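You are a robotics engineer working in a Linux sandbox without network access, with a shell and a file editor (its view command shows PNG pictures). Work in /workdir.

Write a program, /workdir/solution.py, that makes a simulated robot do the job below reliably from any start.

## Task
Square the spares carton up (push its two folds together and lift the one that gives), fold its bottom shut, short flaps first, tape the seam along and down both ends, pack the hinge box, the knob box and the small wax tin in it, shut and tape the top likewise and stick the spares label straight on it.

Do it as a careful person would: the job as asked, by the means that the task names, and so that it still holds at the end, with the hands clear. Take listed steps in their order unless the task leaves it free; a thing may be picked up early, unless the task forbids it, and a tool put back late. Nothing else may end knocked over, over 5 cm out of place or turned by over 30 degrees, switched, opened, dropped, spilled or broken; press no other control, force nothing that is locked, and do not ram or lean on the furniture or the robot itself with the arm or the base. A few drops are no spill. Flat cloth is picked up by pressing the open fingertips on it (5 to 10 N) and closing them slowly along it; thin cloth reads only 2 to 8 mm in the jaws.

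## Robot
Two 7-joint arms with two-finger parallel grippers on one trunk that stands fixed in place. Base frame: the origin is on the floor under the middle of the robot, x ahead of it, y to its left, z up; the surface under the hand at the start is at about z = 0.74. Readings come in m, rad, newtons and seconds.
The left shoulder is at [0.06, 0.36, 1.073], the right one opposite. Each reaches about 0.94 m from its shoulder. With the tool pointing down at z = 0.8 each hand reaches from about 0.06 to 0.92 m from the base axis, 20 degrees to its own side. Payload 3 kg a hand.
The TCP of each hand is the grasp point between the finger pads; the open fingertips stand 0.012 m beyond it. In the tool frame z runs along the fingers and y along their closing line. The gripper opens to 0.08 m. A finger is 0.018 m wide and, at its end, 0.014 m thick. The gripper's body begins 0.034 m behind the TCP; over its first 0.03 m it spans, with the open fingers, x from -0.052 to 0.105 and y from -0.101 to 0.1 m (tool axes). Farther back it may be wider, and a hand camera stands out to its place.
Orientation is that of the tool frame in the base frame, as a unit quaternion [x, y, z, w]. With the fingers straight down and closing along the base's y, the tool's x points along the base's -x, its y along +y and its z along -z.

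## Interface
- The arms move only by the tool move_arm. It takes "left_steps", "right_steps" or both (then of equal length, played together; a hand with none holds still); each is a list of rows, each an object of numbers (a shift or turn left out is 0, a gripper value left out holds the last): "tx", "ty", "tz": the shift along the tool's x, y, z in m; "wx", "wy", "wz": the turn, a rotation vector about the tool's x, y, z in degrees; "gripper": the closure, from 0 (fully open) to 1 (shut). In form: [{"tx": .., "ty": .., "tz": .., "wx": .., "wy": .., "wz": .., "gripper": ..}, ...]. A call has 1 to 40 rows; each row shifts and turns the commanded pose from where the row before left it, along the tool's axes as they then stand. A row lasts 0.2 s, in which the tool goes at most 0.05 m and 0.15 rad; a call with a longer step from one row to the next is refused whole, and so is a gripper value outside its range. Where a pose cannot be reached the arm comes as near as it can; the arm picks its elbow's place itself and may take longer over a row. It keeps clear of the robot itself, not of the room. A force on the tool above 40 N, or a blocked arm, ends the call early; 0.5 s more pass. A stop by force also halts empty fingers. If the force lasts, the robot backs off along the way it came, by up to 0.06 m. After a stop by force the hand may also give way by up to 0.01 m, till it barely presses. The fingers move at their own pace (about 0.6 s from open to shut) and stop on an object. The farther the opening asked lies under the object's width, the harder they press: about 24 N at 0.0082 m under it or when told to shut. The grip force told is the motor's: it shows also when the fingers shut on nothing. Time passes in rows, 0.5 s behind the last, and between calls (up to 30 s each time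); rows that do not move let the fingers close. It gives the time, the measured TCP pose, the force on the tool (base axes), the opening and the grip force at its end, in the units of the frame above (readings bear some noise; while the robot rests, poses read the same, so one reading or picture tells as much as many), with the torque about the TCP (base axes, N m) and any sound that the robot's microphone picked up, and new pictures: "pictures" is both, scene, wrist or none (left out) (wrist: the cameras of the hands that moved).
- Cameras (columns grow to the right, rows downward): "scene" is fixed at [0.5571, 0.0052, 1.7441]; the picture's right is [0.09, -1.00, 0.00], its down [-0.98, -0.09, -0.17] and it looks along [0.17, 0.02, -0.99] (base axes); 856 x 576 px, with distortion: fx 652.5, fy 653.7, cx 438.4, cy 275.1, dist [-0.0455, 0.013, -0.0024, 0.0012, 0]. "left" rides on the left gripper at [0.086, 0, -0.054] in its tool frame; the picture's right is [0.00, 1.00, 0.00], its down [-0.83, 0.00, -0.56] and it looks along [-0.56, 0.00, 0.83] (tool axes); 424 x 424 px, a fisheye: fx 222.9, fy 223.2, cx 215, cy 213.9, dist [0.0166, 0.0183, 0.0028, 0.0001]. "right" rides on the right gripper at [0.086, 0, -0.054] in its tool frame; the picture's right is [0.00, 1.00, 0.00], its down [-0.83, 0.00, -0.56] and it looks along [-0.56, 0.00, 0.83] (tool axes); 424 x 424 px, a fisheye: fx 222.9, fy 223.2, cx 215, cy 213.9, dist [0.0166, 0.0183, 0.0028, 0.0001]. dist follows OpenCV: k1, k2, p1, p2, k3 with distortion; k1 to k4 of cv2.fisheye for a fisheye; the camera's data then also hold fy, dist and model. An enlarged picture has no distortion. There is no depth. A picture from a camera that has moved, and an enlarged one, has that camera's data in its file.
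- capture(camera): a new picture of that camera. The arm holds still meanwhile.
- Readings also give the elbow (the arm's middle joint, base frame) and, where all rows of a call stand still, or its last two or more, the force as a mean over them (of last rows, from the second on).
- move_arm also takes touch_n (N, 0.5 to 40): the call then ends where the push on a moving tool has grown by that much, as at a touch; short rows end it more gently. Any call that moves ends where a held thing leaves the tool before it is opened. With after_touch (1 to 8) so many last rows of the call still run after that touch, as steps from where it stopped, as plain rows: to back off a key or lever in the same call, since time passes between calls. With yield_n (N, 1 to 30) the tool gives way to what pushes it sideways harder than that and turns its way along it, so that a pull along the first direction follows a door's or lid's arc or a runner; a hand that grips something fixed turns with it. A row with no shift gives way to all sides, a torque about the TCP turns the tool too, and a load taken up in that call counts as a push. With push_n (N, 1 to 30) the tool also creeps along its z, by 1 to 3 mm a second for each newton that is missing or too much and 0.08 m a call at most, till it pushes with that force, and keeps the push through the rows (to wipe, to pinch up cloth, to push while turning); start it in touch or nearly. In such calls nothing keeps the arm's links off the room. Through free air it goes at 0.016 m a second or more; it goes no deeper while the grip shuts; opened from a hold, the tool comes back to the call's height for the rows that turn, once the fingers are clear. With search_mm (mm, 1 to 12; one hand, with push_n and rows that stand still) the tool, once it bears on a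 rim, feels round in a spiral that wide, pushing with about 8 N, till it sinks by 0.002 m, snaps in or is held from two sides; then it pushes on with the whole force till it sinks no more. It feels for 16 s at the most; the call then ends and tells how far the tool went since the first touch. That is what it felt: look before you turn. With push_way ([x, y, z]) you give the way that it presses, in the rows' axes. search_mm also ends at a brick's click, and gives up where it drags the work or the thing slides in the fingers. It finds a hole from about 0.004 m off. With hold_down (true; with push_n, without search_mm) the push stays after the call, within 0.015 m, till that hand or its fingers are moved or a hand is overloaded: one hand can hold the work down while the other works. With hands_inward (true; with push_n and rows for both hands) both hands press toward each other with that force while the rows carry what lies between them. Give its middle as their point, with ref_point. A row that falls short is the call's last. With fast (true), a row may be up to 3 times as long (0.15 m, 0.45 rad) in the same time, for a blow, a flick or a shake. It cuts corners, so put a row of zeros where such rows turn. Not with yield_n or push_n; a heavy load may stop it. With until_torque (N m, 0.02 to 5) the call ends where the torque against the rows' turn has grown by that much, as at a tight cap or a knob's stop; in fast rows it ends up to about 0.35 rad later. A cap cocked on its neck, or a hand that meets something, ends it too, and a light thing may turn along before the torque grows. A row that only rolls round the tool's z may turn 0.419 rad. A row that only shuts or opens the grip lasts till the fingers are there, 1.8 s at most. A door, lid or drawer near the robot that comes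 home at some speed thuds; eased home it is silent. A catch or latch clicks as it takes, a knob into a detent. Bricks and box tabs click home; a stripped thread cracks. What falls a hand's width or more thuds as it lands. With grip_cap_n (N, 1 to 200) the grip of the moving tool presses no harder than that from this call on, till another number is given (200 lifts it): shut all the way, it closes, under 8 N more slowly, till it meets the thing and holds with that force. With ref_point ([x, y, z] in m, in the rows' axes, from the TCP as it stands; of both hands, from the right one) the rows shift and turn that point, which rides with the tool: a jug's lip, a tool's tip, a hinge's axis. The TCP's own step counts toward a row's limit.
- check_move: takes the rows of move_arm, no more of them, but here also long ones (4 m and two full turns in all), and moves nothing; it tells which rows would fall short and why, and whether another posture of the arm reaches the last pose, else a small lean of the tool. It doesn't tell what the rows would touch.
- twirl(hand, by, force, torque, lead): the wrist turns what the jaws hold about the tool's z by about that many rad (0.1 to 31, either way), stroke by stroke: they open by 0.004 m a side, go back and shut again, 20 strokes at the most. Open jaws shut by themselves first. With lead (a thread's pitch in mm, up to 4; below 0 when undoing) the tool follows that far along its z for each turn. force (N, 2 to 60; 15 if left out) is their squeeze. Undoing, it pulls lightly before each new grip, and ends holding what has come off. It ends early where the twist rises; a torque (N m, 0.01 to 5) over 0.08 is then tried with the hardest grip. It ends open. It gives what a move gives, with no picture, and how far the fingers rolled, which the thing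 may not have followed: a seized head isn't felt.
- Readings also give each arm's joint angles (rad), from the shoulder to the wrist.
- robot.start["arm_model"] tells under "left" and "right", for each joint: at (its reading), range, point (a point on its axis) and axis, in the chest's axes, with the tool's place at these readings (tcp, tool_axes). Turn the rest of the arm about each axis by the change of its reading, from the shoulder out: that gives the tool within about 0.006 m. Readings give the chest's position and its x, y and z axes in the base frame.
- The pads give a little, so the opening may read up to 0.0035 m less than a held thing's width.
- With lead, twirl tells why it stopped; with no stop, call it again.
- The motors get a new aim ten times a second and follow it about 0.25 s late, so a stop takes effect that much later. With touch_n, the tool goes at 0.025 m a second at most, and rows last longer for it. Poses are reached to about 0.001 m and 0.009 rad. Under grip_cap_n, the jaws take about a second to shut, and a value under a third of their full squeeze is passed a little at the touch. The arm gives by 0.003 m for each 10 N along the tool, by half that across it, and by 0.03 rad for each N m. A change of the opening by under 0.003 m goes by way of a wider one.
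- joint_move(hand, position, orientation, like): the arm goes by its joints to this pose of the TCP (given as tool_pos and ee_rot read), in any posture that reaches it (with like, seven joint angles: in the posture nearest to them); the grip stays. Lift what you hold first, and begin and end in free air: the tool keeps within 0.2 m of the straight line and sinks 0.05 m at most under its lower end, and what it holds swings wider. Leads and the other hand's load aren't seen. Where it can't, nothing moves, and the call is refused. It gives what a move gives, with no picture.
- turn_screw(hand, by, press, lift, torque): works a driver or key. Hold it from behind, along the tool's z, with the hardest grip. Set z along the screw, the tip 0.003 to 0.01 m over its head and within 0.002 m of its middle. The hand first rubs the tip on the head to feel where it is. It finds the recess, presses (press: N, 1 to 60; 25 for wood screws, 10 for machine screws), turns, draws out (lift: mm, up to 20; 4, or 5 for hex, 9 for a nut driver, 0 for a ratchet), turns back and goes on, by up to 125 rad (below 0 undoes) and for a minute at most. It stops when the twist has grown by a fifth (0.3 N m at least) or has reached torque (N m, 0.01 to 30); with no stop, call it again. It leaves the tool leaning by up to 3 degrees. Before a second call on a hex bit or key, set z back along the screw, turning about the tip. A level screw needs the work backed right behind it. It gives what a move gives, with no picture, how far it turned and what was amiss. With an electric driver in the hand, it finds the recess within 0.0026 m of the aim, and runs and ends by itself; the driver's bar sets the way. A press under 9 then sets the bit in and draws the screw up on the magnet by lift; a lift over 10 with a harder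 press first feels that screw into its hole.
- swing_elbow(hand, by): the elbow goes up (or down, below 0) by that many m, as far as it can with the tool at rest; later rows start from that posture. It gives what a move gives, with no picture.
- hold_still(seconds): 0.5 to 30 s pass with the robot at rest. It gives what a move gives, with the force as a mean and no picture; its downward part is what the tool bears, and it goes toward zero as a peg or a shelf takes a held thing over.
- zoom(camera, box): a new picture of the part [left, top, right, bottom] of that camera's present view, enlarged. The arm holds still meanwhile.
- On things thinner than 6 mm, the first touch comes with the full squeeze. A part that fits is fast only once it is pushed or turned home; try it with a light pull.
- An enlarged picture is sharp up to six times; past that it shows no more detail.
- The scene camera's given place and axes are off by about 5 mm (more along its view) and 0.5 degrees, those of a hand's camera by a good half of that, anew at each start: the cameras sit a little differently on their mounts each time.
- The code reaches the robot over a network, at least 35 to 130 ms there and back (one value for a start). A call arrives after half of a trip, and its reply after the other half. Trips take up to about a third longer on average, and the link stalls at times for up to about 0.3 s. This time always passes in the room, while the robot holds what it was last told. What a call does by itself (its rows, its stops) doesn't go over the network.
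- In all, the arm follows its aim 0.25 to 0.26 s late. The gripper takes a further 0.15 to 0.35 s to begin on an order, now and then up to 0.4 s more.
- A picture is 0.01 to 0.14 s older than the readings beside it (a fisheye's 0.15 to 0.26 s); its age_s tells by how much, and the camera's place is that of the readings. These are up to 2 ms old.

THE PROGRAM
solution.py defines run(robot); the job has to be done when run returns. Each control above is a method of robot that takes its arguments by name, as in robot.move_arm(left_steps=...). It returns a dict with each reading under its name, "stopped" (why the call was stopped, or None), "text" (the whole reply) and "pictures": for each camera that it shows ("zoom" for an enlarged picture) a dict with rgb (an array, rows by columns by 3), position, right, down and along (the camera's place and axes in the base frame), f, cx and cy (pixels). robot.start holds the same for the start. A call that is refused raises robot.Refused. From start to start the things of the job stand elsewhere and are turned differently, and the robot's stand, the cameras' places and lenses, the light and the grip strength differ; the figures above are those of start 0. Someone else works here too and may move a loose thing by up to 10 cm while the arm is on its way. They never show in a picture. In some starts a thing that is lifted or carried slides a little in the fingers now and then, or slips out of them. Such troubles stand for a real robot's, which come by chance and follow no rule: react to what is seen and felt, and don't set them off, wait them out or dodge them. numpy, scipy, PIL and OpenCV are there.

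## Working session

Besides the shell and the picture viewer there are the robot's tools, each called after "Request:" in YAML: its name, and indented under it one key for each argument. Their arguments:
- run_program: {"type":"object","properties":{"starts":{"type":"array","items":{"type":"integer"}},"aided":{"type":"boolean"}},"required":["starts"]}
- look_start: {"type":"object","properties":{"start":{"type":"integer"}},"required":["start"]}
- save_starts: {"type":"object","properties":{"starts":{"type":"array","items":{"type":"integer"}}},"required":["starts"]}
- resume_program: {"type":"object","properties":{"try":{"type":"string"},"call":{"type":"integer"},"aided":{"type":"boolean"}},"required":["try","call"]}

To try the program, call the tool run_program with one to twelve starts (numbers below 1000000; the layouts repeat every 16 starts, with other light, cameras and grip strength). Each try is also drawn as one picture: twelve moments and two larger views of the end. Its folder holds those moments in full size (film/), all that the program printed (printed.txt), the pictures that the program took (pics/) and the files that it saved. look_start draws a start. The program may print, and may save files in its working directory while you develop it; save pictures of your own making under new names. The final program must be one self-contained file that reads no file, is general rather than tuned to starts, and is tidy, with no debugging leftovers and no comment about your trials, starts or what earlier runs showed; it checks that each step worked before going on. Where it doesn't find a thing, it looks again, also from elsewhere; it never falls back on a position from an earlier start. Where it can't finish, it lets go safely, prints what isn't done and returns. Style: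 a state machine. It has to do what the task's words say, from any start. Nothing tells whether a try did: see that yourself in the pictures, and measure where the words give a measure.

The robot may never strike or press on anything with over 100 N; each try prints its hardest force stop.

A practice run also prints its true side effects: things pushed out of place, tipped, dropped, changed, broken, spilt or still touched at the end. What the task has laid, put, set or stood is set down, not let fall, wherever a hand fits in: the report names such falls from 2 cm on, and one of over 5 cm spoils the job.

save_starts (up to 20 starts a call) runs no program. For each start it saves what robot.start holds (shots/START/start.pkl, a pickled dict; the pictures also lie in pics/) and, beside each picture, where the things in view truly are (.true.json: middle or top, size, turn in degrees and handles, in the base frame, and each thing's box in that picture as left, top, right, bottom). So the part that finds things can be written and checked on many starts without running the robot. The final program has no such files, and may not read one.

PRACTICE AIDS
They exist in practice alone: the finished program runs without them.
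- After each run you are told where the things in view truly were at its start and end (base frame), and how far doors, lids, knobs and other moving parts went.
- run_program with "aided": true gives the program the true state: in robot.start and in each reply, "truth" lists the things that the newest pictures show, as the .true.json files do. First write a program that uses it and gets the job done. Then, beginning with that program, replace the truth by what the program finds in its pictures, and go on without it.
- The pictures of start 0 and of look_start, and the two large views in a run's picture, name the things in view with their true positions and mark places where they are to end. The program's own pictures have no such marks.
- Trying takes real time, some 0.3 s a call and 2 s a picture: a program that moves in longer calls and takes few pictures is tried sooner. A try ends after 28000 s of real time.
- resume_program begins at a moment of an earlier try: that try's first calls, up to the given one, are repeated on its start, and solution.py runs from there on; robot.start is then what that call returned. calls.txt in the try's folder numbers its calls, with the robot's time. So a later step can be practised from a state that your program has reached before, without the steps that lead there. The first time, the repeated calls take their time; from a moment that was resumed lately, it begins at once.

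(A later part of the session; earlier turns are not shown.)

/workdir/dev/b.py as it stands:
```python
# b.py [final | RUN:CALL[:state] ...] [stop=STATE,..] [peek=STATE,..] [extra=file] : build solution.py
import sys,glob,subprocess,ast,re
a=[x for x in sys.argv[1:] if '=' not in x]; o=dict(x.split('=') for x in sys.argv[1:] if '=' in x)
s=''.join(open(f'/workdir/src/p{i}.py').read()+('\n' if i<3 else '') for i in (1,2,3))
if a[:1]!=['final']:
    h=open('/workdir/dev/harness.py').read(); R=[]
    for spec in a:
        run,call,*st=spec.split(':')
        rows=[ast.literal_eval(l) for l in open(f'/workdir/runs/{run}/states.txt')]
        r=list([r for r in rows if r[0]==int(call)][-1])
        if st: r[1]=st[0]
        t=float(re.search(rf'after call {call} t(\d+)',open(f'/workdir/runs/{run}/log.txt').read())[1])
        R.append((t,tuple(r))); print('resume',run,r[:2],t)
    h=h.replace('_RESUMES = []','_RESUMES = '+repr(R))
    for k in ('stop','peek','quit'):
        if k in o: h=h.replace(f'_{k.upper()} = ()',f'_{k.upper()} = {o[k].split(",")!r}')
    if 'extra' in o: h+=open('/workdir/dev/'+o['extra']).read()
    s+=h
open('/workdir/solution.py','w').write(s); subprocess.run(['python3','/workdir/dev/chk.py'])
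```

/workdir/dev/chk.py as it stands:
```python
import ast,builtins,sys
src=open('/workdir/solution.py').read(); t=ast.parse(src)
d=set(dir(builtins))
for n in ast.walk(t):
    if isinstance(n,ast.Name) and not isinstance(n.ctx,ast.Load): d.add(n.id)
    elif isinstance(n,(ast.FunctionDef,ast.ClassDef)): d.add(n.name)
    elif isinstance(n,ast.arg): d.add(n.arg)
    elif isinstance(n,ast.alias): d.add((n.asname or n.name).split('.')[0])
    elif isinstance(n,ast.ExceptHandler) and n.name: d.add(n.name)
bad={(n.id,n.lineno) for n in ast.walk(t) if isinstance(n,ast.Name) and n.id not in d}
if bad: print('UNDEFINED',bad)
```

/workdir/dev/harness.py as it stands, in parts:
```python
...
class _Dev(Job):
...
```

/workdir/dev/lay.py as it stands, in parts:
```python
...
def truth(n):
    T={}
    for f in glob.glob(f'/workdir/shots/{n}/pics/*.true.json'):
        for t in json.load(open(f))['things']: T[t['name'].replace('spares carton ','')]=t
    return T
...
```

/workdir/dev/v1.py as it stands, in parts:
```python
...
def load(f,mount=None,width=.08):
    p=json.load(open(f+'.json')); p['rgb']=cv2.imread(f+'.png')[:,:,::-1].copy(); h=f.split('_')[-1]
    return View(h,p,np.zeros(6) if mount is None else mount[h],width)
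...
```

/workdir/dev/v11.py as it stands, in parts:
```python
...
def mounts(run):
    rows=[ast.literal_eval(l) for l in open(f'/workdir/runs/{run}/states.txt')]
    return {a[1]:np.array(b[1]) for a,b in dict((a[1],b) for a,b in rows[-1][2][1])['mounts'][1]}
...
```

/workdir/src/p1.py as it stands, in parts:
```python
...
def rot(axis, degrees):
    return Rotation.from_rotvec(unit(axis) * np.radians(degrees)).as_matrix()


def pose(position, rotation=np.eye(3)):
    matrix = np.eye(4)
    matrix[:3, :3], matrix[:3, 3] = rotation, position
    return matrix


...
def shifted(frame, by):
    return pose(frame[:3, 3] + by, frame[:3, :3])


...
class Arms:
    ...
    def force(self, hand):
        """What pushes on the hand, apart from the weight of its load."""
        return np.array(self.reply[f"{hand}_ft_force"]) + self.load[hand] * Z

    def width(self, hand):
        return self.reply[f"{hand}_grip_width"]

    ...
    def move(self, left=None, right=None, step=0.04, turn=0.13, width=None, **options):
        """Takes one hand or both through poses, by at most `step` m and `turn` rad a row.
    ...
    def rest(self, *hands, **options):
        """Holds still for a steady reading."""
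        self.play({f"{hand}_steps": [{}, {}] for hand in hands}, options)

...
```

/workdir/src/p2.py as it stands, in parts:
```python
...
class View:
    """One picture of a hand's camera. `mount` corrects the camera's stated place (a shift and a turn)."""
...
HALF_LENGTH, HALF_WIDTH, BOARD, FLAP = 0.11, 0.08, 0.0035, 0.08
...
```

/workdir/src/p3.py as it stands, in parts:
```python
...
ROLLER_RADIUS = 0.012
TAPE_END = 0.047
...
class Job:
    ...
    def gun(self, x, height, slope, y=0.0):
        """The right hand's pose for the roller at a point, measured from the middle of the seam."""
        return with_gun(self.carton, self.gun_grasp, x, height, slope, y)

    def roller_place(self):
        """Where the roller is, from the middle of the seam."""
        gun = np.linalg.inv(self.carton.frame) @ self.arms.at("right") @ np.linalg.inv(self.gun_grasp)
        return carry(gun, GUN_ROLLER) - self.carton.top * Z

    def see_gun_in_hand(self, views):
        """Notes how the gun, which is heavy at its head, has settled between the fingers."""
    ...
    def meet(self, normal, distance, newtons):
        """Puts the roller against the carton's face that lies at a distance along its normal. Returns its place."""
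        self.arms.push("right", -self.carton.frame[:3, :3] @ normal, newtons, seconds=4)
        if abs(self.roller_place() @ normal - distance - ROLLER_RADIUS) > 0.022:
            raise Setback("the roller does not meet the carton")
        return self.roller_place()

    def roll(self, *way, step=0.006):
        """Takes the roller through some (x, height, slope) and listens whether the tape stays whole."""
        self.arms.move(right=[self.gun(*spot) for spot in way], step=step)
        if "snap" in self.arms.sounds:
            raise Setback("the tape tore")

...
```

Request:
resume_program:
  try: "051_start273"
  call: 135
  aided: true

```text
start 273: the program ran to its end; ended at 477 s after 79 calls; force stops 0; side effects: sp carton back bottom is still touched; sp carton front bottom is still touched; sp gun is still touched; picture: runs/052_start273/film.png
truly, at the start (base frame, m): spares carton middle [0.695, -0.113, 0.742], turned -73.0 degrees; hinge box middle [0.743, 0.159, 0.755], turned 119.0 degrees; spares carton inside top [0.653, -0.126, 0.823], turned -73.0 degrees; knob box middle [0.575, 0.068, 0.758], turned 6.0 degrees; small wax tin middle [0.898, 0.132, 0.757], turned -172.0 degrees; spares label middle [0.885, -0.467, 0.815], turned -94.0 degrees; spares carton front bottom flap middle [0.608, -0.14, 0.742], turned to 0.0 degrees (shut 90.0, open 0.0); spares carton back bottom flap middle [0.656, -0.293, 0.751], turned to 0.0 degrees (shut 90.0, open 0.0); spares carton left bottom flap middle [0.603, -0.11, 0.748], turned to 0.0 degrees (shut 90.0, open 0.0); spares carton back wall middle [0.743, -0.265, 0.751], turned to 178.0 degrees (shut 90.0, open 0.0); spares carton left wall middle [0.686, -0.084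, 0.748], turned to 2.0 degrees (shut 90.0, open 0.0); red tape gun middle [0.666, -0.535, 0.769], turned 65.0 degrees; spares carton left top flap middle [0.77, -0.058, 0.748], turned to 0.0 degrees (shut 90.0, open 0.0); spares carton front top flap middle [0.783, -0.085, 0.742], turned to 0.0 degrees (shut 90.0, open 0.0); spares carton back top flap middle [0.831, -0.238, 0.751], turned to 0.0 degrees (shut 90.0, open 0.0)
truly, at the end (base frame, m): spares carton middle [0.638, -0.136, 0.871], turned -1.0 degrees; hinge box middle [0.744, 0.257, 0.755], turned 123.0 degrees; spares carton inside top [0.64, -0.054, 0.916], turned -1.0 degrees; knob box middle [0.597, 0.256, 0.758], turned 25.0 degrees; small wax tin middle [0.817, 0.358, 0.757], turned -157.0 degrees; spares label middle [0.885, -0.467, 0.815], turned -94.0 degrees; spares carton left bottom flap middle [0.571, -0.054, 0.918], turned to 90.0 degrees (shut 90.0, open 0.0); spares carton back bottom flap middle [0.646, -0.013, 0.922], turned to 90.3 degrees (shut 90.0, open 0.0); spares carton front bottom flap middle [0.639, -0.095, 0.922], turned to 90.3 degrees (shut 90.0, open 0.0); red tape gun middle [0.737, -0.052, 1.082], turned -1.0 degrees; spares carton left wall middle [0.531, -0.052, 0.871], turned to 88.0 degrees (shut 90.0, open 0.0); spares carton right bottom flap middle [0.714, -0.054, 0.918], turned to 90.0 degrees (shut 90.0, open 0.0); spares carton back wall middle [0.646, 0.028, 0.871], turned to 92.0 degrees (shut 90.0, open 0.0); spares carton right wall middle [0.754, -0.056, 0.871], turned to 88.0 degrees (shut 90.0, open 0.0); spares carton left top flap middle [0.53, -0.052, 0.784], turned to -1.1 degrees (shut 90.0, open 0.0); spares carton back top flap middle [0.646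, 0.027, 0.78], turned to 0.6 degrees (shut 90.0, open 0.0)
truly, parts that move: spares carton front bottom flap turns from 90 (shut) to 0 (open) degrees: 0 at the start, -8.9 to 90.3 on the way, 90.3 at the end; spares carton back bottom flap turns from 90 (shut) to 0 (open) degrees: 0 at the start, -60.8 to 90.3 on the way, 90.3 at the end; spares carton left bottom flap turns from 90 (shut) to 0 (open) degrees: 0 at the start, 0 to 129 on the way, 90 at the end; spares carton back wall turns from 90 (shut) to 0 (open) degrees: 178 at the start, 45 to 178 on the way, 92 at the end; spares carton left wall turns from 90 (shut) to 0 (open) degrees: 2 at the start, 2 to 135 on the way, 88 at the end; spares carton left top flap turns from 90 (shut) to 0 (open) degrees: 0 at the start, -1.4 to 0 on the way, -1.1 at the end; spares carton front top flap turns from 90 (shut) to 0 (open) degrees: 0 at the start, 0 to 3.4 on the way, 1.7 at the end; spares carton back top flap turns from 90 (shut) to 0 (open) degrees: 0 at the start, -1.9 to 4 on the way, 0.6 at the end
Not done: tape the bottom, pack the carton, fold the top shut, tape the top, stick the label on.
```

```bash
cd /workdir; grep -E "  P |fit red|SETB" runs/052_start273/log.txt | cut -c1-220
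```

```text
    fit red [ 0.667 -0.536 65.086  0.74 ] score 0.96 from [ 0.666 -0.535 65.102]
    fit red [ 0.668 -0.534 65.083  0.74 ] score 0.79 from [ 0.667 -0.536 65.086]
    fit red [ 1.25   0.002 -0.001  0.271] score 0.48 from [0. 0. 0.]
  P free roller[140.999   0.01  -45.904] mean[[0.03, 0.02, -4.21]] M[-0.02, 0.11, -0.01] w22.1 sounds[]
  P met roller[126.365   0.264 -46.31 ] mean[[0.69, 0.0, -3.95]] M[-0.01, 0.0, 0.02] w22.1 sounds[]
  P d4 roller[125.742   0.476 -46.416] mean[[3.32, -0.03, -3.7]] M[-0.03, -0.48, -0.06] w22.1 sounds[]
  P d9 roller[121.359  -0.015 -46.216] mean[[3.8, -0.37, -3.95]] M[-0.06, -0.54, -0.06] w22.4 sounds[]
  P d14 roller[115.66   -0.162 -46.416] mean[[3.86, 0.02, -4.07]] M[0.0, -0.56, -0.05] w22.9 sounds[rip]
  P d20 roller[109.802   0.309 -46.215] mean[[4.55, -0.44, -4.21]] M[-0.07, -0.6, -0.08] w23.5 sounds[]
  P d27 roller[103.928   0.654 -45.512] mean[[5.12, 0.02, -3.93]] M[0.01, -0.64, -0.19] w24.2 sounds[]
  P d20 roller[106.922  -0.163 -46.208] mean[[2.7, -0.19, -3.88]] M[-0.01, -0.26, -0.09] w24.1 sounds[]
  P d14 roller[113.443   0.126 -47.109] mean[[1.98, -0.01, -4.23]] M[-0.04, -0.24, -0.04] w23.4 sounds[]
  P d9 roller[118.027   0.693 -47.304] mean[[2.21, -0.12, -3.77]] M[-0.04, -0.23, -0.03] w22.6 sounds[]
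  P free roller[137.148   0.672 -47.27 ] mean[[0.0, 0.27, -4.02]] M[0.01, 0.12, 0.02] w21.7 sounds[]
  P free 72 roller[141.17   -0.111 -47.419] mean[[0.05, 0.08, -4.01]] M[0.0, 0.21, 0.0] w21.7 sounds[snap]
  P 72 d4 roller[128.164  -0.751 -47.207] mean[[3.52, -0.18, -3.9]] M[-0.06, -0.36, -0.12] w21.7 sounds[]
  P 72 d9 roller[124.489  -0.959 -47.305] mean[[5.1, 0.25, -3.2]] M[0.04, -0.53, -0.17] w22.5 sounds[]
  P 72 d14 roller[119.663  -0.299 -47.375] mean[[5.26, 0.32, -2.86]] M[0.04, -0.59, -0.17] w22.9 sounds[]
  P 72 d20 roller[112.846  -1.113 -46.652] mean[[5.07, 0.49, -3.07]] M[0.08, -0.52, -0.15] w24.0 sounds[]
  P free roller[138.845  -2.011 -45.997] mean[[-0.1, 0.01, -4.17]] M[-0.04, 0.12, -0.01] w21.9 sounds[]
  P h-47 d9 roller[122.472   0.798 -48.423] mean[[3.59, -0.23, -4.24]] M[-0.02, -0.53, -0.02] w22.1 sounds[]
  P h-38 d11 roller[120.654   1.194 -39.927] mean[[3.33, -0.37, -4.13]] M[-0.08, -0.49, -0.04] w22.2 sounds[]
  P h-28 d13 roller[118.449   0.592 -28.725] mean[[3.45, 0.18, -4.42]] M[-0.01, -0.51, -0.07] w22.8 sounds[]
  P h-18 d15 roller[116.414   0.46  -19.431] mean[[3.25, -0.25, -4.32]] M[-0.05, -0.45, -0.07] w22.6 sounds[]
  P h-8 d17 roller[115.592   0.13   -9.325] mean[[3.74, -0.25, -4.3]] M[-0.02, -0.54, -0.06] w22.6 sounds[]
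  P h2 d18 roller[113.985   0.329   2.177] mean[[3.33, -0.02, -2.86]] M[-0.02, -0.47, -0.02] w22.6 sounds[]
  P h12 d18 roller[110.02    1.735  11.587] mean[[1.76, -0.08, -1.75]] M[0.0, -0.23, 0.02] w22.5 sounds[]
  P h22 d18 roller[108.997   1.635  20.914] mean[[-0.15, -0.07, -4.08]] M[-0.01, 0.11, 0.01] w21.9 sounds[]
  P top roller[109.485   2.346  12.039] mean[[-0.23, -0.4, 2.75]] M[0.0, 0.19, -0.03] w21.9 sounds[rip]
  P rolled roller[64.201  0.57  12.205] mean[[1.1, 0.18, 6.47]] M[0.04, -0.03, -0.02] w21.9 sounds[rip]
```

```bash
cd /workdir; grep -h "STATE tape_far_end" -A4 runs/051_start293/log.txt runs/051_start287/log.txt runs/051_start288/log.txt| cut -c1-150 | grep -v STATE | sed 's/<logged:[0-9]*//'; grep -E "^  [0-9]+ t" runs/052_start273/log.txt | sed -n 22,50p | cut -c1-140
```

```text
  137 t332 push:261<meet:1306<tape_far_end:1359 R[ 0.767 -0.014  1.056] f[ 1.2 -0.2 -4.2] w22.0 [left_still pressing with: 17]
  138 t334 tape_far_end:1360 R[ 0.76  -0.014  1.065] f[ 3.6 -0.3 -4.9] w22.2 HEARD rip [left_still pressing with: 17]
  139 t337 roll:1313<tape_far_end:1362 R[ 0.749 -0.013  1.126] f[ 0.6  0.7 -4.3] w22.1 HEARD rip [left_still pressing with: 17]
  140 t342 push:261<meet:1306<tape_far_end:1364 R[ 0.75  -0.013  1.115] f[-0.2  0.5 -1.7] w22.1 HEARD rip [left_still pressing with: 17]
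--
  290 t732 push:261<meet:1306<tape_far_end:1359 R[ 0.771 -0.007  0.979] f[-0.5  0.4 -4.5] w21.9 [left_still pressing with: 17]
  291 t734 tape_far_end:1360 R[ 0.764 -0.006  0.986] f[ 4.4  0.  -4.8] w22.1 HEARD rip [left_still pressing with: 17]
  292 t738 roll:1313<tape_far_end:1362 R[ 0.754 -0.006  1.047] f[-0.8  0.6 -4. ] w22.2 [left_still pressing with: 17]
SETBACK tape_far_end: Setback('the tape did not run')
--
  325 t816 push:261<meet:1306<tape_far_end:1359 R[ 0.773 -0.017  0.978] f[ 1.1 -0.2 -4.8] w21.9 [left_still pressing with: 17]
  326 t818 tape_far_end:1360 R[ 0.766 -0.018  0.985] f[ 4.2 -0.3 -4.5] w22.5 HEARD rip [left_still pressing with: 17]
  327 t822 roll:1313<tape_far_end:1362 R[ 0.756 -0.015  1.047] f[ 0.   0.  -3.4] w22.1 HEARD rip [left_still pressing with: 17]
  328 t826 push:261<meet:1306<tape_far_end:1364 R[ 0.757 -0.016  1.037] f[-0.2  0.2  1.1] w22.1 HEARD rip [left_still pressing with: 17]
--
  126 t306 push:261<meet:1306<tape_far_end:1359 R[ 0.773 -0.061  1.058] f[-0.5 -0.7 -3.9] w22.0 [left_still pressing with: 17]
  127 t308 tape_far_end:1360 R[ 0.764 -0.061  1.064] f[ 3.5  0.1 -3.5] w22.1 [left_still pressing with: 17]
  128 t311 roll:1313<tape_far_end:1362 R[ 0.754 -0.061  1.125] f[-1.   0.4 -3.8] w22.0 [left_still pressing with: 17]
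SETBACK tape_far_end: Setback('the tape did not run')
--
  161 t392 push:261<meet:1306<tape_far_end:1359 R[ 0.766 -0.094  1.057] f[ 1.3 -0.5 -5.1] w21.8 [left_still pressing with: 17]
  162 t394 tape_far_end:1360 R[ 0.762 -0.096  1.066] f[ 4.3 -0.8 -4.2] w22.1 [left_still pressing with: 17]
  163 t397 roll:1313<tape_far_end:1362 R[ 0.753 -0.092  1.126] f[-1.   0.2 -4.6] w21.9 [left_still pressing with: 17]
SETBACK tape_far_end: Setback('the tape did not run')
--
  197 t479 push:261<meet:1306<tape_far_end:1359 R[ 0.765 -0.103  1.058] f[ 1.2 -0.8 -3.4] w21.9 [left_still pressing with: 17]
  198 t481 tape_far_end:1360 R[ 0.76  -0.105  1.065] f[ 3.4 -0.4 -5.8] w21.9 [left_still pressing with: 17]
  199 t484 roll:1313<tape_far_end:1362 R[ 0.751 -0.103  1.127] f[-0.1 -1.  -4.2] w21.9 [left_still pressing with: 17]
SETBACK tape_far_end: Setback('the tape did not run')
--
  233 t567 push:261<meet:1306<tape_far_end:1359 R[ 0.759 -0.114  1.057] f[ 1.   0.2 -3.7] w22.0 [left_still pressing with: 17]
  234 t569 tape_far_end:1360 R[ 0.752 -0.114  1.064] f[ 3.1 -1.2 -4.1] w22.4 HEARD rip [left_still pressing with: 17]
  235 t572 roll:1313<tape_far_end:1362 R[ 0.743 -0.111  1.126] f[-0.9 -0.2 -3.8] w22.1 [left_still pressing with: 17]
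SETBACK tape_far_end: Setback('the tape did not run')
--
  269 t655 push:261<meet:1306<tape_far_end:1359 R[ 0.747 -0.151  1.056] f[ 2.  -0.8 -4.6] w21.9 [left_still pressing with: 17]
  270 t657 tape_far_end:1360 R[ 0.742 -0.15   1.066] f[ 3.2 -0.9 -4.8] w22.3 [left_still pressing with: 17]
  271 t661 roll:1313<tape_far_end:1362 R[ 0.733 -0.146  1.127] f[ 0.   0.4 -4.2] w22.2 [left_still pressing with: 17]
SETBACK tape_far_end: Setback('the tape did not run')
--
  162 t363 push:261<meet:1306<tape_far_end:1359 R[0.77  0.043 1.057] f[ 1.2 -0.2 -4.3] w21.9 [left_still pressing with: 17]
  163 t365 tape_far_end:1360 R[0.762 0.041 1.064] f[ 4.2 -0.7 -3.2] w22.5 HEARD rip [left_still pressing with: 17]
  164 t368 roll:1313<tape_far_end:1362 R[0.753 0.043 1.127] f[ 0.2  0.2 -4.1] w22.1 HEARD rip [left_still pressing with: 17]
  165 t373 push:261<meet:1306<tape_far_end:1364 R[0.752 0.043 1.117] f[-0.6 -0.2 -0.5] w22.1 HEARD rip [left_still pressing with: 17]
--
  317 t758 push:261<meet:1306<tape_far_end:1359 R[0.766 0.044 0.979] f[ 2.  -0.6 -4.1] w22.1 [left_still pressing with: 17]
  318 t760 tape_far_end:1360 R[0.76  0.045 0.985] f[ 4.   0.2 -4.8] w22.7 HEARD rip [left_still pressing with: 17]
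  319 t764 roll:1313<tape_far_end:1362 R[0.751 0.044 1.047] f[ 0.5  0.  -3.1] w22.1 HEARD rip [left_still pressing with: 17]
  320 t768 push:261<meet:1306<tape_far_end:1364 R[0.75  0.045 1.036] f[ 0.1  0.1 -0.6] w22.1 HEARD rip [left_still pressing with: 17]
  157 t366 fetch_gun:1354<logged:1696 R[ 0.785 -0.058  1.058] f[ 0.4  0.  -3.3] w22.1 [left_still pressing with: 17]
  158 t368 _note:1730<_try:1737<logged:1696 R[ 0.785 -0.058  1.058] f[-1.2  0.4 -4.1] w22.1 [left_still pressing with: 17]
  159 t373 push:261<meet:1306<_try:1738 R[ 0.77  -0.057  1.058] f[ 1.5  1.1 -4.6] w22.1 [left_still pressing with: 17]
  160 t375 _note:1730<_try:1739<logged:1696 R[ 0.77  -0.057  1.058] f[ 1.   0.3 -3.7] w22.1 [left_still pressing with: 17]
  161 t376 _try:1741<logged:1696 R[ 0.767 -0.057  1.058] f[ 4.3  0.4 -3.8] w22.1 [left_still pressing with: 17]
  162 t378 _note:1730<_try:1741<logged:1696 R[ 0.767 -0.057  1.058] f[ 3.4  0.4 -4.6] w22.1 [left_still pressing with: 17]
  163 t379 _try:1741<logged:1696 R[ 0.763 -0.058  1.058] f[ 4.6 -0.4 -4.4] w22.4 [left_still pressing with: 17]
  164 t381 _note:1730<_try:1741<logged:1696 R[ 0.763 -0.058  1.058] f[ 3.2  0.1 -4.3] w22.4 [left_still pressing with: 17]
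  165 t383 _try:1741<logged:1696 R[ 0.757 -0.057  1.058] f[ 4.3 -0.6 -5.1] w23.0 HEARD rip [left_still pressing with: 17]
  166 t385 _note:1730<_try:1741<logged:1696 R[ 0.757 -0.057  1.058] f[ 3.7  0.3 -3.4] w22.9 [left_still pressing with: 17]
  167 t386 _try:1741<logged:1696 R[ 0.751 -0.057  1.058] f[ 5.2 -0.7 -4.6] w23.5 [left_still pressing with: 17]
  168 t388 _note:1730<_try:1741<logged:1696 R[ 0.751 -0.057  1.058] f[ 4.2 -0.1 -3.9] w23.5 [left_still pressing with: 17]
  169 t390 _try:1741<logged:1696 R[ 0.745 -0.056  1.058] f[ 4.9  0.3 -3.3] w24.2 [left_still pressing with: 17]
  170 t392 _note:1730<_try:1741<logged:1696 R[ 0.745 -0.056  1.058] f[ 5.4 -0.5 -3.1] w24.2 [left_still pressing with: 17]
  171 t393 _try:1741<logged:1696 R[ 0.75  -0.057  1.058] f[ 1.8 -0.2 -4.9] w24.1 [left_still pressing with: 17]
  172 t395 _note:1730<_try:1741<logged:1696 R[ 0.75  -0.057  1.058] f[ 3.5  0.  -4. ] w24.1 [left_still pressing with: 17]
  173 t396 _try:1741<logged:1696 R[ 0.757 -0.057  1.056] f[ 2.   0.3 -4.9] w23.4 [left_still pressing with: 17]
  174 t398 _note:1730<_try:1741<logged:1696 R[ 0.757 -0.057  1.057] f[ 1.9  0.5 -3.9] w23.4 [left_still pressing with: 17]
  175 t400 _try:1741<logged:1696 R[ 0.762 -0.057  1.057] f[ 2.5 -0.7 -3.4] w22.5 [left_still pressing with: 17]
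  176 t402 _note:1730<_try:1741<logged:1696 R[ 0.762 -0.057  1.057] f[ 1.9 -0.5 -4. ] w22.6 [left_still pressing with: 17]
  177 t404 _try:1742<logged:1696 R[ 0.783 -0.057  1.056] f[-0.3  0.2 -4.2] w21.7 [left_still pressing with: 17]
  178 t406 _note:1730<_try:1742<logged:1696 R[ 0.783 -0.057  1.057] f[ 0.2  0.1 -4.1] w21.7 [left_still pressing with: 17]
  179 t408 _try:1743<logged:1696 R[ 0.76  -0.057  1.055] f[-0.7  0.3 -3.5] w21.7 HEARD snap [left_still pressing with: 17]
  180 t410 _note:1730<_try:1743<logged:1696 R[ 0.76  -0.057  1.055] f[-0.3  0.5 -2.8] w21.7 [left_still pressing with: 17]
  181 t414 push:261<meet:1306<_try:1744 R[ 0.745 -0.057  1.056] f[ 0.6 -0.2 -4.1] w21.7 [left_still pressing with: 17]
  182 t415 _try:1746<logged:1696 R[ 0.745 -0.056  1.055] f[ 3.9 -0.6 -4.1] w21.7 [left_still pressing with: 17]
  183 t417 _note:1730<_try:1746<logged:1696 R[ 0.745 -0.056  1.055] f[ 4.6 -0.2 -4.1] w21.7 [left_still pressing with: 17]
  184 t419 _try:1746<logged:1696 R[ 0.74  -0.056  1.055] f[ 4.9  0.1 -3.6] w22.5 [left_still pressing with: 17]
  185 t421 _note:1730<_try:1746<logged:1696 R[ 0.74  -0.056  1.055] f[ 5.1  0.8 -3.5] w22.5 [left_still pressing with: 17]
```

```bash
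cd /workdir; grep -E "^  [0-9]+ t" runs/052_start273/log.txt | sed -n 58,75p | cut -c1-110 | grep -v _note; cat > dev/x7.py <<'EOF'


def _note(s, what):
    a = s.arms
    print(f"  P {what} roller{s.roller_place()*1000} f{a.force('right')} M{a.reply['right_moment']} w{a.width('right')*1000:.1f} sounds[{a.sounds}]", file=_log)

def _try(s):
    a = s.arms
    def tw(x, h, phi): return s.gun(x, h, 80) @ pose([0, 0, 0], rot(Z, phi))
    x = s.meet(X, HALF_LENGTH + BOARD, 3)[0] - 0.009
    a.move(right=[tw(x, -TAPE_END, 4), tw(x, 0.008 - TAPE_END, 5)], step=0.004, turn=0.02); _note(s, "start")
    for h, phi in ((-0.027, 6.5), (-0.015, 8), (-0.003, 9.5)):
        a.sounds = ""
        a.move(right=tw(x, h, phi), step=0.004); _note(s, f"{h} {phi}")
    a.sounds = ""
    a.move(right=[tw(x, 0.012, 0), tw(x, 0.022, 0), tw(x - 0.009, 0.022, 0)], step=0.006, turn=0.04); _note(s, "over")
    a.rest("right", pictures="both")
    g = s.gun_grasp
    s.see_gun_in_hand([View("right", a.reply["pictures"]["right"], s.mounts["right"], a.width("right"))])
    s.gun_grasp = g
    p = s.meet(Z, 0, 4); _note(s, "top")
    s.gun_grasp = shifted(s.gun_grasp, (ROLLER_RADIUS - p[2]) * X)
    s.roll((0.095, 0.008, 80), (0.062, 0.008, 83)); _note(s, "rolled")
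    return s.tape_seam
_try.__name__ = "tape_far_end"
_Dev.tape_far_end = _try
EOF
python3 dev/b.py 051_start273:135:take_stock 051_start287:107:take_stock extra=x7.py stop=turn_over quit=tape,check
```

```text
  193 t436 _try:1750<logged:1696 R[ 0.764 -0.056  1.056] f[ 3.6  0.6 -4.4] w22.1 [left_still pressing with: 17
  195 t439 _try:1750<logged:1696 R[ 0.762 -0.055  1.064] f[ 2.9 -0.5 -4.4] w22.2 [left_still pressing with: 17
  197 t443 _try:1750<logged:1696 R[ 0.759 -0.056  1.075] f[ 4.3  0.  -4.6] w22.8 [left_still pressing with: 17
  199 t447 _try:1750<logged:1696 R[ 0.758 -0.056  1.085] f[ 3.1 -0.1 -4.3] w22.6 [left_still pressing with: 17
  201 t450 _try:1750<logged:1696 R[ 0.756 -0.056  1.095] f[ 4.3  0.  -4.1] w22.6 [left_still pressing with: 17
  203 t454 _try:1750<logged:1696 R[ 0.755 -0.056  1.106] f[ 3.9 -0.1 -2.9] w22.6 [left_still pressing with: 17
  205 t458 _try:1750<logged:1696 R[ 0.753 -0.055  1.116] f[ 1.8  0.3 -3.3] w22.5 [left_still pressing with: 17
  207 t461 _try:1750<logged:1696 R[ 0.754 -0.055  1.125] f[ 0.3 -0.7 -4.4] w21.9 [left_still pressing with: 17
  209 t464 rest:236<_try:1751<logged:1696 R[ 0.754 -0.055  1.125] f[ 0.   0.6 -4.8] w21.9 [left_still pressing
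  210 t469 push:261<meet:1306<_try:1752 R[ 0.754 -0.054  1.119] f[ 0.1 -1.   1.4] w21.9 HEARD rip [left_still 
resume 051_start273 [135, 'take_stock'] 322.0
resume 051_start287 [107, 'take_stock'] 260.0
```

Request:
resume_program:
  try: "051_start273"
  call: 135
  aided: true

```text
start 273: the program ran to its end; ended at 429 s after 45 calls; force stops 0; side effects: none; picture: runs/053_start273/film.png
truly, at the start (base frame, m): spares carton middle [0.695, -0.113, 0.742], turned -73.0 degrees; hinge box middle [0.743, 0.159, 0.755], turned 119.0 degrees; spares carton inside top [0.653, -0.126, 0.823], turned -73.0 degrees; knob box middle [0.575, 0.068, 0.758], turned 6.0 degrees; small wax tin middle [0.898, 0.132, 0.757], turned -172.0 degrees; spares label middle [0.885, -0.467, 0.815], turned -94.0 degrees; spares carton front bottom flap middle [0.608, -0.14, 0.742], turned to 0.0 degrees (shut 90.0, open 0.0); spares carton back bottom flap middle [0.656, -0.293, 0.751], turned to 0.0 degrees (shut 90.0, open 0.0); spares carton left bottom flap middle [0.603, -0.11, 0.748], turned to 0.0 degrees (shut 90.0, open 0.0); spares carton back wall middle [0.743, -0.265, 0.751], turned to 178.0 degrees (shut 90.0, open 0.0); spares carton left wall middle [0.686, -0.084, 0.748], turned to 2.0 degrees (shut 90.0, open 0.0); red tape gun middle [0.666, -0.535, 0.769], turned 65.0 degrees; spares carton left top flap middle [0.77, -0.058, 0.748], turned to 0.0 degrees (shut 90.0, open 0.0); spares carton front top flap middle [0.783, -0.085, 0.742], turned to 0.0 degrees (shut 90.0, open 0.0); spares carton back top flap middle [0.831, -0.238, 0.751], turned to 0.0 degrees (shut 90.0, open 0.0)
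truly, at the end (base frame, m): spares carton middle [0.655, -0.189, 0.871], turned 22.0 degrees; hinge box middle [0.744, 0.257, 0.755], turned 123.0 degrees; spares carton inside top [0.625, -0.113, 0.916], turned 22.0 degrees; knob box middle [0.597, 0.256, 0.758], turned 25.0 degrees; small wax tin middle [0.817, 0.358, 0.757], turned -157.0 degrees; spares label middle [0.885, -0.467, 0.815], turned -94.0 degrees; spares carton back bottom flap middle [0.612, -0.065, 0.947], turned to 53.1 degrees (shut 90.0, open 0.0); spares carton right bottom flap middle [0.693, -0.084, 0.919], turned to 88.8 degrees (shut 90.0, open 0.0); spares carton back wall middle [0.601, -0.034, 0.871], turned to 92.2 degrees (shut 90.0, open 0.0); spares carton front bottom flap middle [0.643, -0.158, 0.947], turned to 52.8 degrees (shut 90.0, open 0.0); spares carton left bottom flap middle [0.562, -0.139, 0.919], turned to 88.8 degrees (shut 90.0, open 0.0); spares carton back top flap middle [0.601, -0.034, 0.78], turned to 0.3 degrees (shut 90.0, open 0.0); red tape gun middle [0.67, -0.529, 0.769], turned 65.0 degrees; spares carton left wall middle [0.524, -0.152, 0.871], turned to 87.8 degrees (shut 90.0, open 0.0); spares carton left top flap middle [0.523, -0.153, 0.784], turned to -1.2 degrees (shut 90.0, open 0.0); spares carton front top flap middle [0.655, -0.188, 0.78], turned to 1.3 degrees (shut 90.0, open 0.0)
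truly, parts that move: spares carton front bottom flap turns from 90 (shut) to 0 (open) degrees: 0 at the start, 0 to 90.3 on the way, 52.8 at the end; spares carton back bottom flap turns from 90 (shut) to 0 (open) degrees: 0 at the start, 0 to 90.3 on the way, 53.1 at the end; spares carton left bottom flap turns from 90 (shut) to 0 (open) degrees: 0 at the start, 0 to 90 on the way, 88.8 at the end; spares carton back wall turns from 90 (shut) to 0 (open) degrees: 178 at the start, 91.9 to 178 on the way, 92.2 at the end; spares carton left wall turns from 90 (shut) to 0 (open) degrees: 2 at the start, 2 to 88.1 on the way, 87.8 at the end; spares carton left top flap turns from 90 (shut) to 0 (open) degrees: 0 at the start, -1.3 to 0 on the way, -1.2 at the end; spares carton front top flap turns from 90 (shut) to 0 (open) degrees: 0 at the start, 0 to 1.8 on the way, 1.3 at the end; spares carton back top flap turns from 90 (shut) to 0 (open) degrees: 0 at the start, 0 to 2 on the way, 0.3 at the end
tape_seam: the tape did not run
Not done: tape the bottom, pack the carton, fold the top shut, tape the top, stick the label on.
```

```bash
cd /workdir; grep -A45 "STATE fetch_gun" runs/053_start273/log.txt | sed 's/<logged:[0-9]*//; s/\[left_still.*//' | cut -c1-190
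```

```text
STATE fetch_gun after call 146 t340 inverted
  147 t344 views:784<close_in:822<pick_up:891 R[ 0.668 -0.573  0.889] f[ 0.6 -0.1 -0.3] w79.9 
  148 t345 rest:236<views:785<close_in:822 R[ 0.668 -0.573  0.889] f[ 0.9 -0.9 -0.4] w79.9 
    fit red [ 0.668 -0.534 65.01   0.74 ] score 0.86 from [ 0.666 -0.535 65.1  ]
  149 t347 pick_up:893<fetch_gun:1349 R[ 0.668 -0.575  0.801] f[-0.2 -0.6 -0.4] w43.6 
  150 t349 pick_up:894<fetch_gun:1349 R[ 0.667 -0.573  0.771] f[0.7 0.  0. ] w43.6 
  151 t351 grip:231<pick_up:896<fetch_gun:1349 R[ 0.667 -0.573  0.771] f[-0.1  0.6 -0.8] w21.9 g21 
  152 t353 pick_up:901<fetch_gun:1349 R[ 0.667 -0.572  0.829] f[ 0.4 -0.5 -4.6] w21.9 
  153 t362 fetch_gun:1351 R[ 0.767 -0.101  1.141] f[ 0.4 -0.4 -4. ] w21.9 
  154 t363 fetch_gun:1351 R[ 0.793 -0.057  1.146] f[-0.2  0.1 -4.1] w21.9 
  155 t364 views:784<fetch_gun:1353 R[ 0.79  -0.056  1.144] f[-0.2 -0.2 -4.6] w21.9 g21 
  156 t365 rest:236<views:785<fetch_gun:1353 R[ 0.79  -0.056  1.144] f[-0.4 -1.3 -4.5] w21.9 
  157 t367 fetch_gun:1354 R[ 0.787 -0.057  1.058] f[ 0.1  0.4 -3.7] w21.9 
STATE tape_far_end after call 157 t367 inverted
  158 t372 push:261<meet:1306<_try:1736 R[ 0.772 -0.056  1.058] f[ 0.5  0.3 -3.9] w21.9 
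  159 t374 _try:1737 R[ 0.765 -0.056  1.065] f[ 4.6  0.4 -2.9] w23.9 
  P start roller[106.27   -1.045 -38.308] f[4.6 0.4 1.2] M[-0.14, -0.54, -0.24] w23.9 sounds[]
  160 t375 _try:1740 R[ 0.764 -0.056  1.077] f[ 4.7  0.  -4.3] w24.5 
  P -0.027 6.5 roller[100.574  -1.35  -25.863] f[ 4.7  0.  -0.2] M[-0.09, -0.58, -0.24] w24.5 sounds[]
  161 t377 _try:1740 R[ 0.766 -0.055  1.088] f[ 3.1 -0.4 -3.5] w24.9 
  P -0.015 8 roller[ 97.378  -1.05  -14.104] f[ 3.1 -0.4  0.6] M[-0.12, -0.49, -0.21] w24.9 sounds[]
  162 t379 _try:1740 R[ 0.764 -0.056  1.1  ] f[ 3.  -1.4 -2.6] w25.3 
  P -0.003 9.5 roller[92.005 -0.882 -1.362] f[ 3.  -1.4  1.5] M[-0.09, -0.56, -0.1] w25.3 sounds[]
  163 t381 _try:1742 R[ 0.755 -0.055  1.126] f[ 0.  -0.3 -4.6] w22.2 
  P over roller[107.76   -0.475  22.256] f[ 0.  -0.3 -0.5] M[-0.08, 0.16, -0.02] w22.2 sounds[]
  164 t382 rest:236<_try:1743 R[ 0.755 -0.055  1.126] f[ 0.3 -0.7 -4.4] w22.2 
  165 t387 push:261<meet:1306<_try:1747 R[ 0.755 -0.054  1.115] f[-0.6  0.  -0.5] w22.2 
  P top roller[107.221   0.566  11.261] f[-0.6  0.   3.6] M[-0.01, 0.11, 0.0] w22.2 sounds[]
  166 t389 roll:1313<_try:1749 R[ 0.719 -0.054  1.115] f[1.6 0.  5.2] w22.2 
  P rolled roller[64.445 -0.274 11.959] f[1.6 0.  9.3] M[0.1, 0.04, 0.01] w22.2 sounds[]
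STATE tape_seam after call 166 t389 inverted
  167 t394 tape_seam:1377 L[0.647 0.014 0.958] f[-0.1 -0.3 -0.1] w31.3
  168 t396 hold_down:1279<tape_seam:1379 L[0.647 0.012 0.939] f[-2.1 -0.1  9.7] w31.3
  169 t398 push:261<hold_down:1280<tape_seam:1379 L[0.647 0.012 0.939] f[-2.7  1.1 16.1] w31.3 
  170 t404 roll:1313<tape_seam:1380 R[ 0.441 -0.041  1.071] f[ 0.4 -0.3  0.2] w23.2 
SETBACK tape_seam: Setback('the tape did not run')
  171 t406 put_gun_back:1332<let_go:758 R[ 0.441 -0.042  1.121] f[ 0.2 -0.1 -4.2] w22.1 
  172 t407 put_gun_back:1333<let_go:758 L[0.646 0.051 1.049] f[-0.3 -1.3  0. ] w31.5
  173 t413 put_gun_back:1334<let_go:758 R[ 0.6   -0.472  1.027] f[ 0.4  1.  -3.9] w22.1
  174 t418 set_down:918<put_gun_back:1336<let_go:758 R[ 0.668 -0.574  0.796] f[-0.4 -0.4 -1.2] w22.1
  175 t420 feel:251<set_down:919<put_gun_back:1336 R[ 0.669 -0.573  0.772] f[ 0.5 -0.3  0.5] w22.1 TOUCH 3 (
  176 t421 feel:251<set_down:919<put_gun_back:1336 R[ 0.669 -0.573  0.772] f[-0.1 -0.3  0.3] w22.1 g21 TOUCH 1 (
  177 t422 grip:231<release:912<set_down:920 R[ 0.669 -0.573  0.772] f[0.1 0.6 0.7] w37.8
  178 t424 set_down:922<put_gun_back:1336<let_go:758 R[ 0.668 -0.573  0.863] f[-0.7  0.2 -0.2] w37.8
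  179 t427 let_go:761 R[ 0.667 -0.574  1.07 ] f[-0.5  0.9  0.4] w37.8
  180 t429 let_go:761 L[0.647 0.051 1.071] f[-0.4 -1.3 -0.2] w31.5
```

View /workdir/runs/053_start273/film.png

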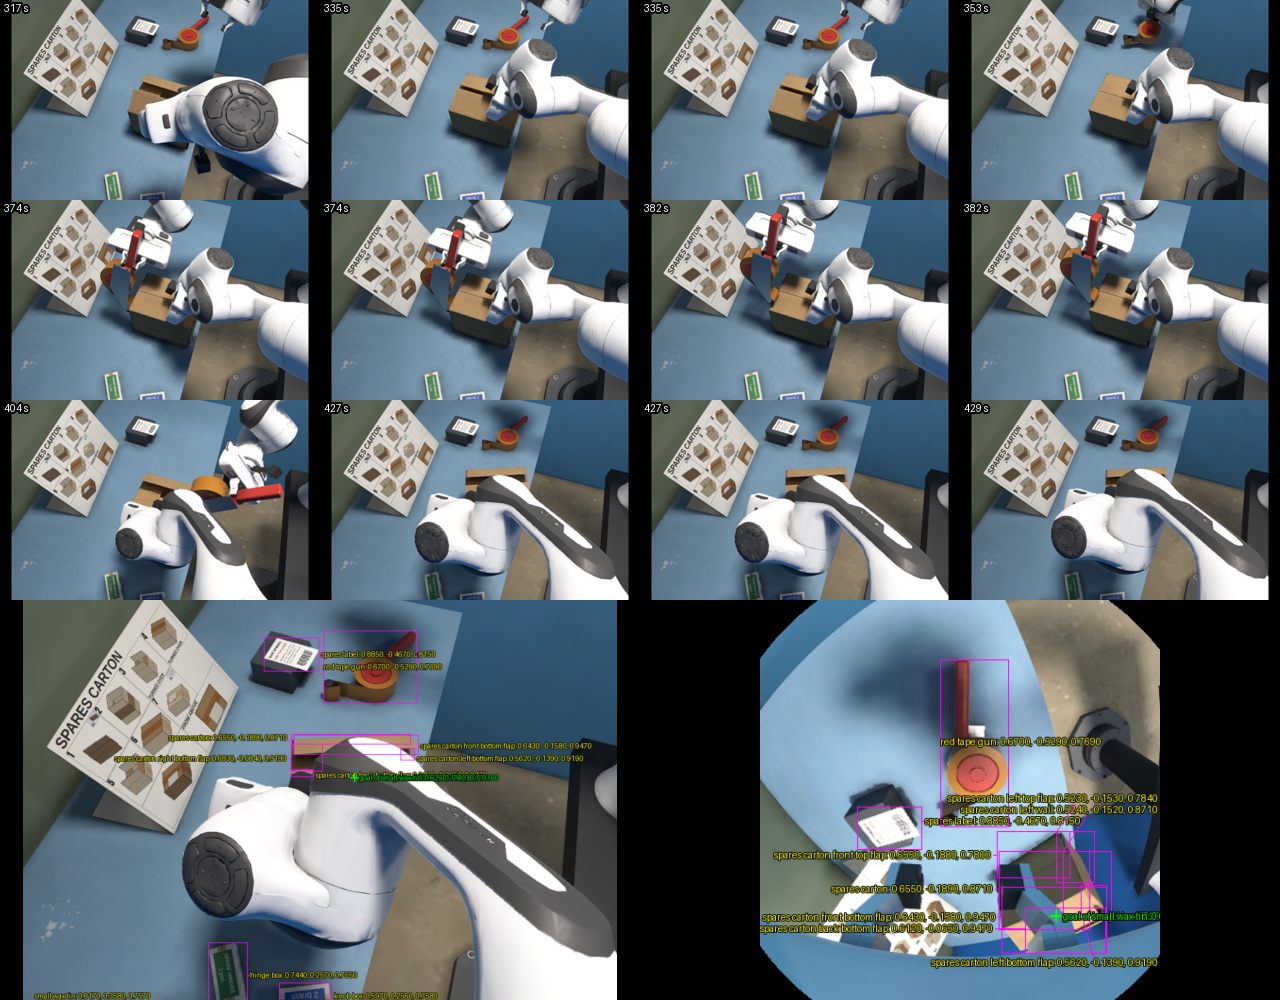

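```bash
cd /workdir; ls runs/053_start273/pics runs/052_start273/pics | grep png; python3 - <<'EOF'
import pickle,numpy as np
for r in ('052_start273','053_start273','051_start273','051_start287','051_start288','051_start293'):
    J={n:x for n,t,x in pickle.load(open(f'runs/{r}/joints.pkl','rb'))}
    for n,ts in pickle.load(open(f'runs/{r}/truth.pkl','rb')):
        T={t['name']:t for t in ts}
        g=T.get('red tape gun')
        if g and g['centre'][2]>0.85:
            c=T.get('spares carton inside')
            print(r,n,np.round(np.array(g['centre'])-J[n]['right_tool_pos'],3),g['yaw'],g['tilt'],'M',J[n]['right_moment'],c and (c['top'],c['yaw']), {k:t['now'] for k,t in T.items() if 'bottom flap' in k and 'now' in t}.values())
EOF
```

```text
170_left.png
170_right.png
172_left.png
172_right.png
174_left.png
174_right.png
184_right.png
193_right.png
251_right.png
251_scene.png
256_right.png
256_scene.png
171_left.png
171_right.png
173_left.png
173_right.png
175_left.png
175_right.png
185_right.png
194_right.png
203_right.png
203_scene.png
052_start273 156 [ 0.023  0.002 -0.029] 6.0 91 M [-0.04, 0.14, 0.03] ([0.64, -0.054, 0.916], -1.0) dict_values([90.0, 90.3, 90.3, 90.0])
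052_start273 209 [ 0.024  0.002 -0.036] -1.0 90 M [0.02, 0.12, 0.01] ([0.64, -0.054, 0.916], -1.0) dict_values([90.0, 90.3, 90.3, 90.0])
052_start273 214 [ 0.023  0.002 -0.037] -1.0 90 M [0.02, -0.04, -0.01] ([0.64, -0.054, 0.916], -1.0) dict_values([90.0, 90.3, 90.3, 90.0])
053_start273 156 [ 0.022  0.012 -0.027] 58.0 107 M [-0.06, 0.16, 0.0] None dict_values([90.0, 90.3, 90.3, 90.0])
053_start273 164 [ 0.024  0.01  -0.032] 51.0 102 M [-0.05, 0.15, 0.01] ([0.64, -0.054, 0.916], -1.0) dict_values([90.0, 90.3, 90.3, 90.0])
051_start273 152 [ 0.023  0.001 -0.03 ] 15.0 93 M [-0.03, 0.15, -0.03] ([0.64, -0.051, 0.916], -1.0) dict_values([90.0, 90.3, 90.3, 90.0])
051_start273 187 [ 0.024  0.007 -0.028] 45.0 103 M [-0.06, 0.14, -0.03] ([0.637, -0.068, 0.916], -9.0) dict_values([90.0, 90.3, 90.3, 90.0])
051_start273 222 [ 0.025  0.009 -0.028] 53.0 109 M [-0.08, 0.12, 0.0] ([0.635, -0.07, 0.916], -10.0) dict_values([90.0, 90.3, 90.3, 90.0])
051_start273 258 [ 0.021 -0.005 -0.027] 5.0 93 M [0.04, 0.12, -0.02] ([0.629, -0.078, 0.916], -14.0) dict_values([90.0, 90.3, 90.3, 90.0])
051_start273 294 [ 0.024  0.002 -0.03 ] 44.0 107 M [-0.02, 0.17, 0.03] ([0.623, -0.084, 0.916], -17.0) dict_values([90.0, 90.3, 90.3, 90.0])
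051_start287 124 [ 0.023  0.    -0.031] 6.0 91 M [0.01, 0.11, -0.01] None dict_values([90.0, 90.3, 90.3, 90.0])
051_start287 159 [ 0.023 -0.001 -0.032] 8.0 93 M [0.01, 0.09, 0.0] None dict_values([90.0, 90.3, 90.3, 90.0])
051_start287 195 [ 0.024  0.006 -0.031] 45.0 103 M [-0.03, 0.11, -0.01] ([0.638, -0.078, 0.916], -10.0) dict_values([90.0, 90.3, 90.3, 90.0])
051_start287 231 [ 0.023  0.002 -0.029] 36.0 101 M [-0.02, 0.13, 0.05] ([0.634, -0.084, 0.916], -12.0) dict_values([90.0, 90.3, 90.3, 90.0])
051_start287 267 [ 0.023 -0.004 -0.032] 5.0 94 M [0.06, 0.13, 0.01] ([0.629, -0.101, 0.916], -20.0) dict_values([90.0, 90.3, 90.3, 90.0])
051_start288 160 [ 0.023  0.001 -0.033] 4.0 91 M [0.01, 0.17, 0.01] ([0.639, 0.038, 0.916], 1.0) dict_values([90.0, 90.3, 90.3, 90.0])
051_start288 315 [ 0.023  0.001 -0.03 ] 4.0 91 M [-0.03, 0.11, -0.01] ([0.643, 0.044, 0.748], -180.0) dict_values([89.7, 90.0, 90.0])
051_start293 135 [ 0.023  0.001 -0.031] 2.0 91 M [0.02, 0.13, 0.03] ([0.636, -0.011, 0.916], 0.0) dict_values([90.0, 90.3, 90.3, 90.0])
051_start293 288 [ 0.023  0.001 -0.032] 0.0 90 M [-0.02, 0.14, -0.01] ([0.646, -0.002, 0.748], 180.0) dict_values([90.0, 90.0, 89.7])
051_start293 323 [ 0.023 -0.    -0.032] -1.0 90 M [0.0, 0.13, 0.0] ([0.65, -0.008, 0.748], 177.0) dict_values([90.0, 90.0, 89.7])
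```

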